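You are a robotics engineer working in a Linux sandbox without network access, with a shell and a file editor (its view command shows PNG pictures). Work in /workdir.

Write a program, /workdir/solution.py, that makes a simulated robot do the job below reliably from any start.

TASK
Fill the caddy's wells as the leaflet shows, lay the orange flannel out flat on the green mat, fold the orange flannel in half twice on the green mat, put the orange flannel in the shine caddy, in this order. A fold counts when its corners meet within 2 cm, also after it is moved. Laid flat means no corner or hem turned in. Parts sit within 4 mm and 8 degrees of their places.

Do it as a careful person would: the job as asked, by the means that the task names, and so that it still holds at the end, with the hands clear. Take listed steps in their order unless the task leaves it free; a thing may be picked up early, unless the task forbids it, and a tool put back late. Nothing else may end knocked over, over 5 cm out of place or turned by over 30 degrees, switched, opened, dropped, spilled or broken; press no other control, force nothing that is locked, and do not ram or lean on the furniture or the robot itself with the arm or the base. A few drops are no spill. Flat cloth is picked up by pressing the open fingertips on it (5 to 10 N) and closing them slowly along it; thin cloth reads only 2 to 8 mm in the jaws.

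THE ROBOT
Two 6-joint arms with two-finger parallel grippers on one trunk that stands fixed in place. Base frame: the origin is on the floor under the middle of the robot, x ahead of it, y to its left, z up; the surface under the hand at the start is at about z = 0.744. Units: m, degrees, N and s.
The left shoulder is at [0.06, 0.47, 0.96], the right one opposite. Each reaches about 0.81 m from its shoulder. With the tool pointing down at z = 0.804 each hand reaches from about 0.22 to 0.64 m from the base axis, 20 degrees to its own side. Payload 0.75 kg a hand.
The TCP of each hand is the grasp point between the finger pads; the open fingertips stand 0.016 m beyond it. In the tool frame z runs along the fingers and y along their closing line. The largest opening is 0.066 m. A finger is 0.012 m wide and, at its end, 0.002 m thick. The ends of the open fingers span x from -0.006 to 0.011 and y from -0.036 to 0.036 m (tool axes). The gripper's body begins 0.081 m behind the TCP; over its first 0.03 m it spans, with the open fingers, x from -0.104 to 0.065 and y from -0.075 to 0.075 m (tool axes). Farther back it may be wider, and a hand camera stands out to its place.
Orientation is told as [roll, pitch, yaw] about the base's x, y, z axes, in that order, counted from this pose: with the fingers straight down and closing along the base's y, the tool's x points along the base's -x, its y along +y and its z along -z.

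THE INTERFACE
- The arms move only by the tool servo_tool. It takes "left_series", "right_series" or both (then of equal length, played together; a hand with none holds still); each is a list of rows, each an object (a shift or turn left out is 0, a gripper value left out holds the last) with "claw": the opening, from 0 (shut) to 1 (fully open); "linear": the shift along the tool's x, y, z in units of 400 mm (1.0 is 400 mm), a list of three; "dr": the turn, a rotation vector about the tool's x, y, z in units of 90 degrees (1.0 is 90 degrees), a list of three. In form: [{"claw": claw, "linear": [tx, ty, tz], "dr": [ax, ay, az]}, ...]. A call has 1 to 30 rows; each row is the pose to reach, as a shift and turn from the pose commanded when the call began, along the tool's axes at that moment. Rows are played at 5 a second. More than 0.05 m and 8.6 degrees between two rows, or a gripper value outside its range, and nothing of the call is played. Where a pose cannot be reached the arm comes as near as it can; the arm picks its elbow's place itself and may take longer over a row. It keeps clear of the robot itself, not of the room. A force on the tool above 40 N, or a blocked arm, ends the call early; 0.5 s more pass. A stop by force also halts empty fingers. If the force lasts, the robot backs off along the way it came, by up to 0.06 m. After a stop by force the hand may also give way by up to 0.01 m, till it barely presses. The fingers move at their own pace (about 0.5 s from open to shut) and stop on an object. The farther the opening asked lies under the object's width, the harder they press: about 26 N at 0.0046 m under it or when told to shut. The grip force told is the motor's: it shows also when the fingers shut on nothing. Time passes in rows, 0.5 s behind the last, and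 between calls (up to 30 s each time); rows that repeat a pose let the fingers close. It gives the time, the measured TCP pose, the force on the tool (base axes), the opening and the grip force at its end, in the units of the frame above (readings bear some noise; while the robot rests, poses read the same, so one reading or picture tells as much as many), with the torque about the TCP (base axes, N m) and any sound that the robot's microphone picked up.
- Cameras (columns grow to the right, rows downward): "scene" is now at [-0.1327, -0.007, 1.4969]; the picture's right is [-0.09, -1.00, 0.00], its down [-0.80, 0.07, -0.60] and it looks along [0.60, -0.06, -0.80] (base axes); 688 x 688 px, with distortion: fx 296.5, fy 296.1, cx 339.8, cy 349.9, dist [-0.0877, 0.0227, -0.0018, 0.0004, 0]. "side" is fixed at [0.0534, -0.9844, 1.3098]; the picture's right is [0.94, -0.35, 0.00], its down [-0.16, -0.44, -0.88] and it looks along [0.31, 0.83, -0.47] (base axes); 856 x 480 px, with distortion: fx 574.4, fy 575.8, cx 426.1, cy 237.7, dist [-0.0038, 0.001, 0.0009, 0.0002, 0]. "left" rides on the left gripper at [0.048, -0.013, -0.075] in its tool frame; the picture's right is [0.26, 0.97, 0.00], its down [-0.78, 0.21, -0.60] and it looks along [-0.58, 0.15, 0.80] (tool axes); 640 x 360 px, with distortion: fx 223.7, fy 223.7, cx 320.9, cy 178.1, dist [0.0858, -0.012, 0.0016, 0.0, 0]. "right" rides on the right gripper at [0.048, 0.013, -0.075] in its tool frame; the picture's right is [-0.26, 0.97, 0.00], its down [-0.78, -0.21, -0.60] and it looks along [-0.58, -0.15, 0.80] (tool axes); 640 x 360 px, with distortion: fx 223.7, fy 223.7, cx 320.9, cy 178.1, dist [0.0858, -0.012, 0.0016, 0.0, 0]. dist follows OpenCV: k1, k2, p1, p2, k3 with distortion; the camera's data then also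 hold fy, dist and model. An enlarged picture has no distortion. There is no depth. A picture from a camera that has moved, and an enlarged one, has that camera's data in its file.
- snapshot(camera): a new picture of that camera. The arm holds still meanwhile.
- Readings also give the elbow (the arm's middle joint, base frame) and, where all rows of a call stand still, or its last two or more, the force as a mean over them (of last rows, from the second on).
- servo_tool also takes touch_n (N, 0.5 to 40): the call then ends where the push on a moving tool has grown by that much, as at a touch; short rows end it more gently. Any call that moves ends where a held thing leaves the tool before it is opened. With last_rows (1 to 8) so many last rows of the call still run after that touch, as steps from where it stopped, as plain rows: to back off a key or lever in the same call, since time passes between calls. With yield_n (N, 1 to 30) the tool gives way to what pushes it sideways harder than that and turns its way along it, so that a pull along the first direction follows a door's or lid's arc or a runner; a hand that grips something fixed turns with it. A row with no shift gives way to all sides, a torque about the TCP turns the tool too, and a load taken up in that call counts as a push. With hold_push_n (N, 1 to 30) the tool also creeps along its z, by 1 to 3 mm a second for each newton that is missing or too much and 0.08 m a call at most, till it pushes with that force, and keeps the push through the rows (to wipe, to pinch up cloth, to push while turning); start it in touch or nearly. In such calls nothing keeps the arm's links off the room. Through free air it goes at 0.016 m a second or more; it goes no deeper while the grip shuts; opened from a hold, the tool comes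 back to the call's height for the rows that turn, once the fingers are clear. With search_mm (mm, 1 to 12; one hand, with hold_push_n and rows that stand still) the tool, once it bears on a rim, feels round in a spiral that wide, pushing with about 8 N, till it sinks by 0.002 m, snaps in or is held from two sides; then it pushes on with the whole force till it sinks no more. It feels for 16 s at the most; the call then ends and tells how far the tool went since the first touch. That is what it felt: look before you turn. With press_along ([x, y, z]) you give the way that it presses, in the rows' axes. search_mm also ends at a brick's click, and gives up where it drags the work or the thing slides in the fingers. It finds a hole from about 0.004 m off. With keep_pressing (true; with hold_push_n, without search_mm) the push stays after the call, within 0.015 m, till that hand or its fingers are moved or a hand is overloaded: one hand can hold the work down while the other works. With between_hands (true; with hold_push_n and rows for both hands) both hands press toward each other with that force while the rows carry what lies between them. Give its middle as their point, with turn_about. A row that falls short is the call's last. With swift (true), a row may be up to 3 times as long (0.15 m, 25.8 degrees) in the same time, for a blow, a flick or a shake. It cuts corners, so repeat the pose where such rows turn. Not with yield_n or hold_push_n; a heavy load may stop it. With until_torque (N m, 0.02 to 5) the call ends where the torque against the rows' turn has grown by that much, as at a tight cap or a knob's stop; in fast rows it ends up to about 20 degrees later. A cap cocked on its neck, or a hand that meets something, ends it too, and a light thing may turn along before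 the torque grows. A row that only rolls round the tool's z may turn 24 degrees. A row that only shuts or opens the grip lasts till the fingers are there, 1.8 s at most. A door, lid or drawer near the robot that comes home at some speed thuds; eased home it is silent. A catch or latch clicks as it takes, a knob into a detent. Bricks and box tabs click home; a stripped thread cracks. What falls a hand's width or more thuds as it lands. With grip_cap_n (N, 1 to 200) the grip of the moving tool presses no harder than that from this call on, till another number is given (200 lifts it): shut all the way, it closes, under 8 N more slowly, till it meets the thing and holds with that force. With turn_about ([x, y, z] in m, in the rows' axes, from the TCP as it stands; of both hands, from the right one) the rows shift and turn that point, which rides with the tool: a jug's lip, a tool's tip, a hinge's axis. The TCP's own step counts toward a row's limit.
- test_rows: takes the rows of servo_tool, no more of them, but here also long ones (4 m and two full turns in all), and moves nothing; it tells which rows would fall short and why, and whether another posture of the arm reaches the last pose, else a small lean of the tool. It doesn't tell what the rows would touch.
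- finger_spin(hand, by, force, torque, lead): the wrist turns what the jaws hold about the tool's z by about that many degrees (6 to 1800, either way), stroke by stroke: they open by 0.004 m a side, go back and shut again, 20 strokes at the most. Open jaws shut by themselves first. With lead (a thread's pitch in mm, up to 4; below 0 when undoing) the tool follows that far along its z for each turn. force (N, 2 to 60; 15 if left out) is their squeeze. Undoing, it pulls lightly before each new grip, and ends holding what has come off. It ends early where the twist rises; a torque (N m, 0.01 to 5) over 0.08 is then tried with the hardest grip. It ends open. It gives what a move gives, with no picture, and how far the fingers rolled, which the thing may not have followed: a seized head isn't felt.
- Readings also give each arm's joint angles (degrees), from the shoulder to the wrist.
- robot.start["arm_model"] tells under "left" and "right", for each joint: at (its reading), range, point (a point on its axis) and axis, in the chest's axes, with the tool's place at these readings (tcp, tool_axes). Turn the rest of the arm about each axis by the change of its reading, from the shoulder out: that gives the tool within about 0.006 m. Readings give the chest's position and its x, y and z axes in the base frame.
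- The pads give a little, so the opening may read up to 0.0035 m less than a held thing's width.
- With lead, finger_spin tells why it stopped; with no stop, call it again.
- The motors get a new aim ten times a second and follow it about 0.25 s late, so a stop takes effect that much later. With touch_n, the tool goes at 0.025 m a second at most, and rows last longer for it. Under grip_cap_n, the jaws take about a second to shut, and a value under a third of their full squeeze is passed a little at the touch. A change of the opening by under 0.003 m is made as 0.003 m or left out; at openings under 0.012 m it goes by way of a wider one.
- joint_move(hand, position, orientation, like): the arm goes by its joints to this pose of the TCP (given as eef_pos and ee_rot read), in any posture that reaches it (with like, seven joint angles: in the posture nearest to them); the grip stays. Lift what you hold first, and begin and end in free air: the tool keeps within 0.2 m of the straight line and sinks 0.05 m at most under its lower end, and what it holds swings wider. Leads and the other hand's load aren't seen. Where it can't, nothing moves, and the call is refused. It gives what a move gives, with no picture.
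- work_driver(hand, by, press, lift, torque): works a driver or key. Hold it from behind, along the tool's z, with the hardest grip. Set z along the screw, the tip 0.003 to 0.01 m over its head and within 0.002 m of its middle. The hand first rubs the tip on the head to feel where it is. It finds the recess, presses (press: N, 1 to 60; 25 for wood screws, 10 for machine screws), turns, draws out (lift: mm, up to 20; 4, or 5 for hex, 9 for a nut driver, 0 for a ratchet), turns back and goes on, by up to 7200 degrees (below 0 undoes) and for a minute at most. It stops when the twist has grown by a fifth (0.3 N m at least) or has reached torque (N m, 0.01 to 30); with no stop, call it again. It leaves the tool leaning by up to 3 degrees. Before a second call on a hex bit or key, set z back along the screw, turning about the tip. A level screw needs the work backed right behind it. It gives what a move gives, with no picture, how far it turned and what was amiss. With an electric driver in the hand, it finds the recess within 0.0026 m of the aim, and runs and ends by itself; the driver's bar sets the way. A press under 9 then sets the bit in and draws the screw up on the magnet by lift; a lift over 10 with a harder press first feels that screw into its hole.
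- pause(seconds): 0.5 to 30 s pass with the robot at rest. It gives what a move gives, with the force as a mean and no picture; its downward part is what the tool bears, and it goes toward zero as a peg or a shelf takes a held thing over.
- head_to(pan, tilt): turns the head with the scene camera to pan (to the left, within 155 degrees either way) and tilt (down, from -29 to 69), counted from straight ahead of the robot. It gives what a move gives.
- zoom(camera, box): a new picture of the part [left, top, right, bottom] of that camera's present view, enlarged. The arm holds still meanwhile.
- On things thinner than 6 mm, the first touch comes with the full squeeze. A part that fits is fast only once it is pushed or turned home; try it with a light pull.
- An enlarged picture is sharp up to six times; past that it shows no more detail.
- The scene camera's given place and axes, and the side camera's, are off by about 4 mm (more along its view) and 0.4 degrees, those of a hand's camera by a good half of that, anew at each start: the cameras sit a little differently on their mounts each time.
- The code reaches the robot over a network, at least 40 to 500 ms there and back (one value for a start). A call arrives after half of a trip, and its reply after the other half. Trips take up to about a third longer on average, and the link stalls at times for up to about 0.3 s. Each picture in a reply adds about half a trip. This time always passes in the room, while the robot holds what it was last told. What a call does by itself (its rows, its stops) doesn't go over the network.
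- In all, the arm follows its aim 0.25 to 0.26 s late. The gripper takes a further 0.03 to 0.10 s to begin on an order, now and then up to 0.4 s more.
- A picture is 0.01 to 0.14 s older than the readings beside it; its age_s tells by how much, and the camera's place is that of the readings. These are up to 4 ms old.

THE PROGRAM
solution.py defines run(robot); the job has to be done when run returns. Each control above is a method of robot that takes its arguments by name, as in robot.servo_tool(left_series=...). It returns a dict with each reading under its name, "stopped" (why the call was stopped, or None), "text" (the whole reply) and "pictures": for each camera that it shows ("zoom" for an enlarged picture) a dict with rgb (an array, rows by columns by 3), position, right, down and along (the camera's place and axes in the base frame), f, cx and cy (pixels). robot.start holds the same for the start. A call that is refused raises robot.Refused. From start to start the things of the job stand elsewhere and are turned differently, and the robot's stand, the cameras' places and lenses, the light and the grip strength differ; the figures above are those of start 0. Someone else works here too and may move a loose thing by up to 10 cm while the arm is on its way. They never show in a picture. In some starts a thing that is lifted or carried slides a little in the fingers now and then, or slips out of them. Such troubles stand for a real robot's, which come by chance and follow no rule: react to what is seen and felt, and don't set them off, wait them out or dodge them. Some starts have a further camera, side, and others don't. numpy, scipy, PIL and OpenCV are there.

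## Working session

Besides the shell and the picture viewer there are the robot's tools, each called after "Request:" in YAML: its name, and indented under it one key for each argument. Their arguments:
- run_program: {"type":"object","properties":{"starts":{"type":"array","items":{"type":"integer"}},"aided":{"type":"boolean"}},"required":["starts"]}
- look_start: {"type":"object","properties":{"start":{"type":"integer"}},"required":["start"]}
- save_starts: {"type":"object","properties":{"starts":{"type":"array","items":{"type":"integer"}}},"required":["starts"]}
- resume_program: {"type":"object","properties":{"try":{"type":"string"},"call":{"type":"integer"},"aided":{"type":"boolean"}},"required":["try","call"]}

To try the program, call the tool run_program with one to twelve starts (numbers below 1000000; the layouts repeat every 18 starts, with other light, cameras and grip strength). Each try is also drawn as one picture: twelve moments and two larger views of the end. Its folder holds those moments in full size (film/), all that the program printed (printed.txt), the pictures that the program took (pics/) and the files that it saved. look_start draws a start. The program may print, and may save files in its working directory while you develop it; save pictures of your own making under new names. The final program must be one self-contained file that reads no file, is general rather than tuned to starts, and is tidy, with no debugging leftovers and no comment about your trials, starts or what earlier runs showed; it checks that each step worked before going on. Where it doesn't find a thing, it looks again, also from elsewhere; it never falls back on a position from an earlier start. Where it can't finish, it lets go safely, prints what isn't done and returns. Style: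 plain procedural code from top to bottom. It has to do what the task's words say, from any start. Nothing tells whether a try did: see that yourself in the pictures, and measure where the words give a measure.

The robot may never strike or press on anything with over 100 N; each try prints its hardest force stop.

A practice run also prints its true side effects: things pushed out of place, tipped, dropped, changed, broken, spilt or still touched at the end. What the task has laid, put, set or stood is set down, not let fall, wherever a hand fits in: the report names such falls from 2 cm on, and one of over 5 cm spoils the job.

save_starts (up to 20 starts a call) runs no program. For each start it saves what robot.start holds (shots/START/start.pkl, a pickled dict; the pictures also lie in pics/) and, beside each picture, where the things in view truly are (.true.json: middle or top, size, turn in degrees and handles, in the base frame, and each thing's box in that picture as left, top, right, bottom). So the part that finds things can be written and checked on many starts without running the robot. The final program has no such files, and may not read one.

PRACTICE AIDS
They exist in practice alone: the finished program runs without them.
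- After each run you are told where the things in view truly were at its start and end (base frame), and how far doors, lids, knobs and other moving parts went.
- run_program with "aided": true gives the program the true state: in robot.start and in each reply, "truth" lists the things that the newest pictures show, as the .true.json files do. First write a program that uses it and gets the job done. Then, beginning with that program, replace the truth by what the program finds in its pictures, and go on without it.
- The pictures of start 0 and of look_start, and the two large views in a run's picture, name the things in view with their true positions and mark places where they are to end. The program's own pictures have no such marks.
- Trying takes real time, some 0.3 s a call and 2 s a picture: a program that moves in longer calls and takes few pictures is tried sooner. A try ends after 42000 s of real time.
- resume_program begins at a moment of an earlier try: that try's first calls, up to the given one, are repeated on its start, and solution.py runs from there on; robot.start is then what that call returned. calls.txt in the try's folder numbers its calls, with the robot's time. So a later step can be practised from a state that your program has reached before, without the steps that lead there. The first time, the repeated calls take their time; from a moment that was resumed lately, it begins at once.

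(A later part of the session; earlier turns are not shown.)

View /workdir/pics/m.png

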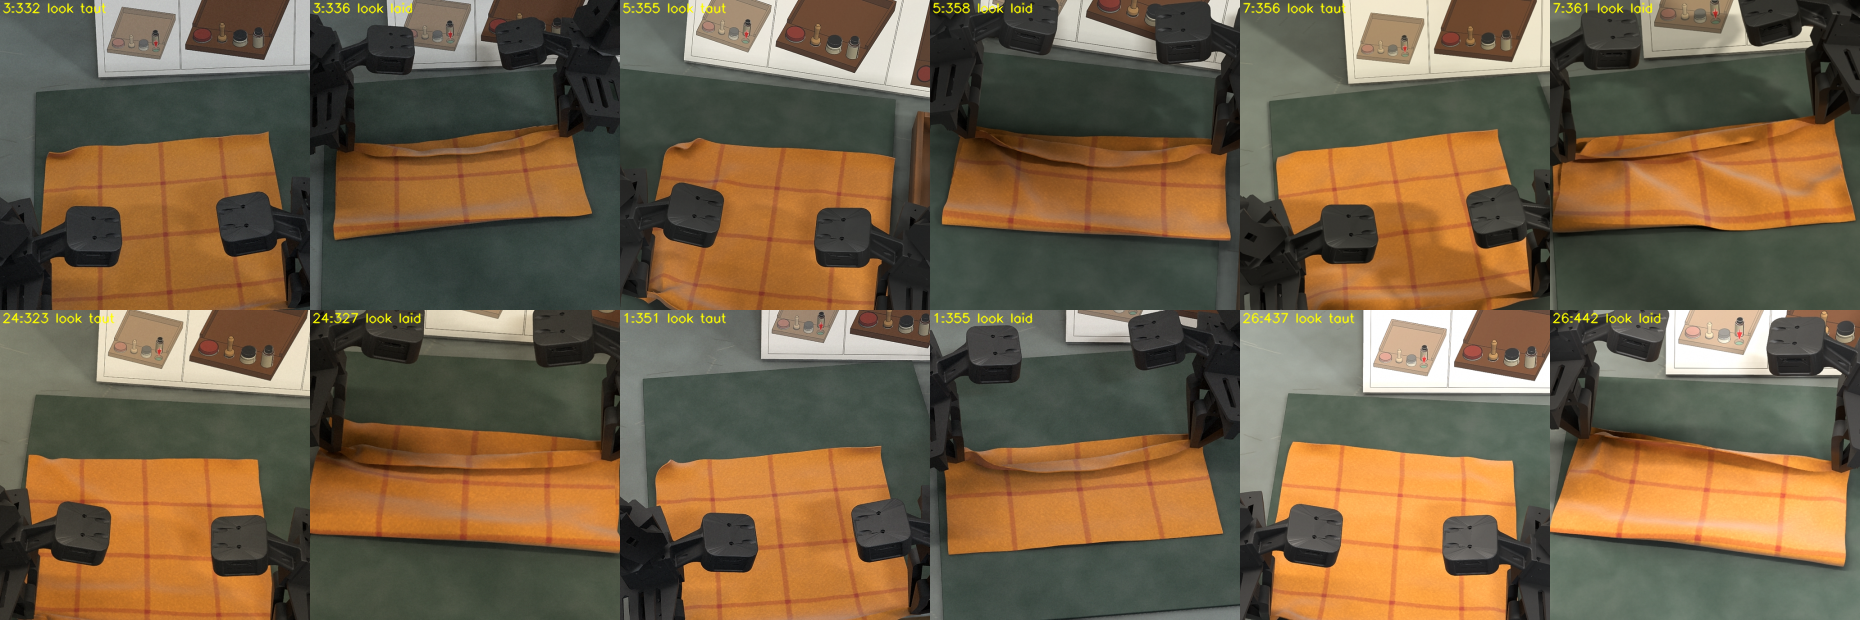

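```bash
cd /workdir && wc -l dev/[1-9][0-9]_*.py dev/dbg.py && cat dev/60_fold.py
```

```text
   459 dev/10_core.py
   368 dev/20_survey.py
   135 dev/25_hands.py
   502 dev/30_parts.py
   192 dev/35_flannel.py
   165 dev/40_cloth.py
   152 dev/45_hems.py
   151 dev/50_flatten.py
   177 dev/60_fold.py
    35 dev/70_stow.py
    35 dev/80_job.py
   100 dev/dbg.py
  2471 total


# ---------------------------------------------------------------- folding

# The way of the hands over the fold: reach beyond it and height, as shares of the cloth's length from there to the jaws.
FOLD_PATH = np.array([(-0.69, 0.55), (-0.32, 0.81), (0.05, 0.85), (0.42, 0.67), (0.69, 0.39), (0.88, 0.2), (1.0, 0.13)])


def top_corner(flannel, number, height):
    """Where a corner of the top layer belongs, at a height over the mat, as its stripes tell; and the ways along its hems."""
    before, corner, after = (flannel["box"][(number + k) % 4] for k in (-1, 0, 1))
    ways = level(after - corner), level(before - corner)
    depths = np.r_[stripe_depths(flannel, corner + 0.115 * ways[1], corner + 0.025 * ways[1], 1),
                   stripe_depths(flannel, corner + 0.025 * ways[0], corner + 0.115 * ways[0], 1)]
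    point = corner + (depths - FIRST_STRIPE + 0.003) @ ways
    point = point + height * (state["lens"]["position"] - point) / (state["lens"]["position"] - point)[2]
    log("TOP", number, np.round(1000 * depths), point)
    return point, ways


def fold_marks(flannel, spots):
    """The points of the middle stripe over which the hands, holding the near hem at spots, pass to the far hem's ends."""
    near, far = flannel["box"][1:3], flannel["box"][::3]
    left, right = near + 0.28 * (far - near)
    depths = stripe_depths(flannel, left, right, 2)
    middle, across, _ = line_of(*np.linspace(left, right, 5)[1::2] + depths[:, None] * np.cross(UP, level(right - left)))
    ends = np.array([spots[hand][0] for hand in HANDS]) + (far - near).mean(0)
    return middle + np.outer((ends - middle) @ heading(across), heading(across))


def far_hem(flannel, yaw):
    """The frame at the middle of the far hem, and its length."""
    right, left, _ = near_hem(flannel, yaw + math.pi)
    middle, across, length = line_of(left, right)
    return np.r_[middle[:2], across - math.pi / 2], length


def draw_taut(flannel, hold):
    """Pulls the flannel toward the robot by the held hem. Gives the frame of its far hem before and after."""
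    before, length = far_hem(flannel, flannel["frame"][2])
    yaw, room = state["mat"][2], MAT_HALF - length / 2
    start = np.r_[line_of(held_point("left"), held_point("right"))[0][:2], yaw]
    end = np.r_[min(0.275, state["mat"][0] - 0.087), np.clip(before[1], state["mat"][1] - room, state["mat"][1] + room), yaw]
    carry_hem(end, [(0.0, 0.022)], hold, 0.01)
    settle(HANDS, 0.002, 1)
    guess = np.r_[from_frame(end, [FLANNEL - HEM, 0.0, 0.0])[:2], yaw]
    region = corners_of(guess, (0.06, length / 2 + 0.04), CLOTH_Z)
    drawn = map_flannel(scene_zoom(corners_of(guess, (0.1, length / 2 + 0.04), CLOTH_Z)), region.min(0) - [0.06, 0, 0], region.max(0))
    VIEWS[-1][1]["tag"] = "look taut"; cloth("taut")
    after, shown = (guess, 0.0) if drawn is None else far_hem(drawn, yaw)
    log("TAUT before", before, "after", after, "guess", guess, "length %.0f %.0f" % (1000 * length, 1000 * shown))
    if abs(shown - length) > 0.012:  # the hands hide a corner
        after[1] = (before[1] + guess[1]) / 2
    return before, after


def fold(flannel, gaps, pitch, roll):
    """Both hands pinch the near hem, these gaps from its ends, and carry it onto the far one.

    Each goes as far beyond the middle stripe as it truly holds the cloth before it."""
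    spots = near_spots(flannel, gaps)
    poses, hold = hem_grips(spots, pitch, roll=roll), (line_of(spots["left"][0], spots["right"][0])[2], pitch)
    if poses is None:
        raise Trouble("the flannel's hem is out of reach")
    if pinch_hem(poses, spots):
        before, after = draw_taut(flannel, hold)
        marks = from_frame(after, to_frame(before, fold_marks(flannel, spots)))
        way = np.cross(level(marks[0] - marks[1]), UP)
        lengths = np.clip([(mark - tips_of(hand)) @ way + 0.002 for hand, mark in zip(HANDS, marks)], 0.08, 0.125)
        middle, across, _ = line_of(*marks + lengths[:, None] * way)
        line = np.r_[(middle - lengths.mean() * heading(across - math.pi / 2))[:2], across - math.pi / 2]
        log("FOLD LINE", line, "lengths", np.round(1000 * lengths))
        carry_hem(line, lengths.mean() * FOLD_PATH, hold, 0.015)
        settle(HANDS, 0.0015, 2)
        peek(HANDS, "laid")
        let_go(HANDS)


def first_fold(flannel):
    fold(flannel, (0.012, 0.012), FACE_TO_FACE, 0.0)


def second_fold(flannel):
    """The left hand keeps so near the closed edge that it stands on both layers, whichever of them is the wider."""
    fold(flannel, (flannel["sides"][2] - 0.113, 0.014), BACK_TO_BACK, 3.5)


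def iron_hem(flannel, pitch, height):
    """At each end of the top layer's far hem, one finger holds the cloth down while the other strokes the hem out.

    Then they raise a low ridge behind the hem and open it again, so that the hem stays down."""
    left, right = (top_corner(flannel, number, height)[0] for number in (0, 3))
    along = level(right - left)
    inward = np.cross(along, UP)
    spots = {"left": (left + 0.016 * along, inward), "right": (right - 0.016 * along, inward)}
    strokes, crimps = hem_grips(spots, pitch, roll=-2.5, depth=FULL_OPENING / 2), hem_grips(spots, pitch, depth=0.023)
    if strokes is None or crimps is None:
        raise Trouble("the flannel's hem is out of reach")
    strokes = {hand: shifted(pose, FULL_OPENING / 2 * inward) for hand, pose in strokes.items()}
    come_over(strokes)
    go(strokes, 0.03 * UP, step=0.02, jaws=0.0)
    press(strokes, 6.0)
    slide_jaws({hand: -FULL_OPENING / 2 * inward for hand in HANDS}, FULL_OPENING)
    peek(HANDS, "swept")
    rise(HANDS, 0.035 * UP)
    go(crimps, 0.035 * UP, step=0.02, jaws=0.038)
    peek(HANDS, "opened")
    press(crimps, 8.0)
    set_jaws({hand: 0.022 for hand in HANDS}, 6)
    set_jaws({hand: 0.044 for hand in HANDS}, 8)
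    rise(HANDS, 0.06 * UP)


def is_doubled(flannel):
    """Whether the flannel lies folded once. The upper layer's stripe shows where its hem lies."""
    depths = stripe_depths(flannel, *flannel["box"][1:3])
    log("DOUBLED", depths)
    return (flannel["gaps"].max() < 0.025 and np.abs(flannel["sides"][::2] - FLANNEL - 0.005).max() < 0.018
            and np.abs(flannel["sides"][1::2] - FLANNEL / 2 - 0.01).max() < 0.02
            and np.abs(depths - FLANNEL / 2 + FIRST_STRIPE).max() < 0.018)


def on_mat(point, half):
    """The place nearest to a point where a cloth, this long and wide from its middle, lies on the mat."""
    room = MAT_HALF - np.r_[half, 0.0]
    return from_frame(state["mat"], np.clip(to_frame(state["mat"], point), 0.012 - room, room - 0.003))[:2]


def turn_strip(flannel):
    """Presses both hands on the doubled flannel and turns it, so that its closed edge lies on the right."""
    end = np.r_[on_mat([0.425, 0.0, 0.0], (FLANNEL / 2, FLANNEL / 4)), state["mat"][2] + math.pi / 2 + 0.06]
    path = [side_by_side({hand: (from_frame(frame, [-0.01, 0.1 * SIDE[hand], MAT_Z + 0.004]), frame[2],
                                 8 * outward(hand, np.r_[frame[:2], 0.0])) for hand in HANDS})
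            for frame in np.linspace(flannel["frame"], end, 9)]
    approach(path[0])
    go(path[0], 0.03 * UP, step=0.02, jaws=0.0)
    press(path[0], 4.0)
    follow({hand: [poses[hand] for poses in path[1:]] for hand in HANDS}, step=0.008)
    rise(HANDS, 0.06 * UP)


def iron(flannel, number, height, hems):
    """Strokes a corner of the top layer out across one or both of its hems."""
    corner, ways = top_corner(flannel, number, height)
    for hem in hems:
        stroke(corner + 0.016 * ways[hem] + 0.002 * ways[1 - hem], -ways[1 - hem])


def is_quartered(flannel):
    return flannel["gaps"].max() < 0.018 and np.abs(flannel["sides"] - FLANNEL / 2 - 0.005).max() < 0.02


def turn_packet(flannel):
    """Presses both fingertips on the twice folded flannel, draws it near and turns its open corner toward the robot."""
    start, end = flannel["box"].mean(0), np.r_[on_mat([0.38, -0.08, 0.0], (0.095, 0.095)), CLOTH_Z]
    facing = bearing(outward("right", start)) - 0.25
    path = [pressing("right", start + math.sin(angle) * (end - start), facing + angle) for angle in np.linspace(0, math.pi / 2, 9)]
    if None in path:
        raise Trouble("the folded flannel is out of reach")
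    approach({"right": path[0]})
    go({"right": path[0]}, 0.03 * UP, step=0.02, jaws=FULL_OPENING)
    press({"right": path[0]}, 4.0)
    follow({"right": path[1:]}, step=0.008)
    rise(["right"], 0.06 * UP)


def closed_corner(flannel):
    """The number of the corner where both folds meet. It lies far right, and to the right once it has been drawn."""
    return np.argmax(flannel["box"] @ heading(-1.17))


def press_corners(flannel):
    """Pats down the place where the four corners of the twice folded flannel meet, and looks at it again."""
    corner = flannel["box"][closed_corner(flannel) - 2]
    pat(corner + 0.018 * level(flannel["box"].mean(0) - corner))
    park(HANDS)
    return seen("look patted")[0]
```

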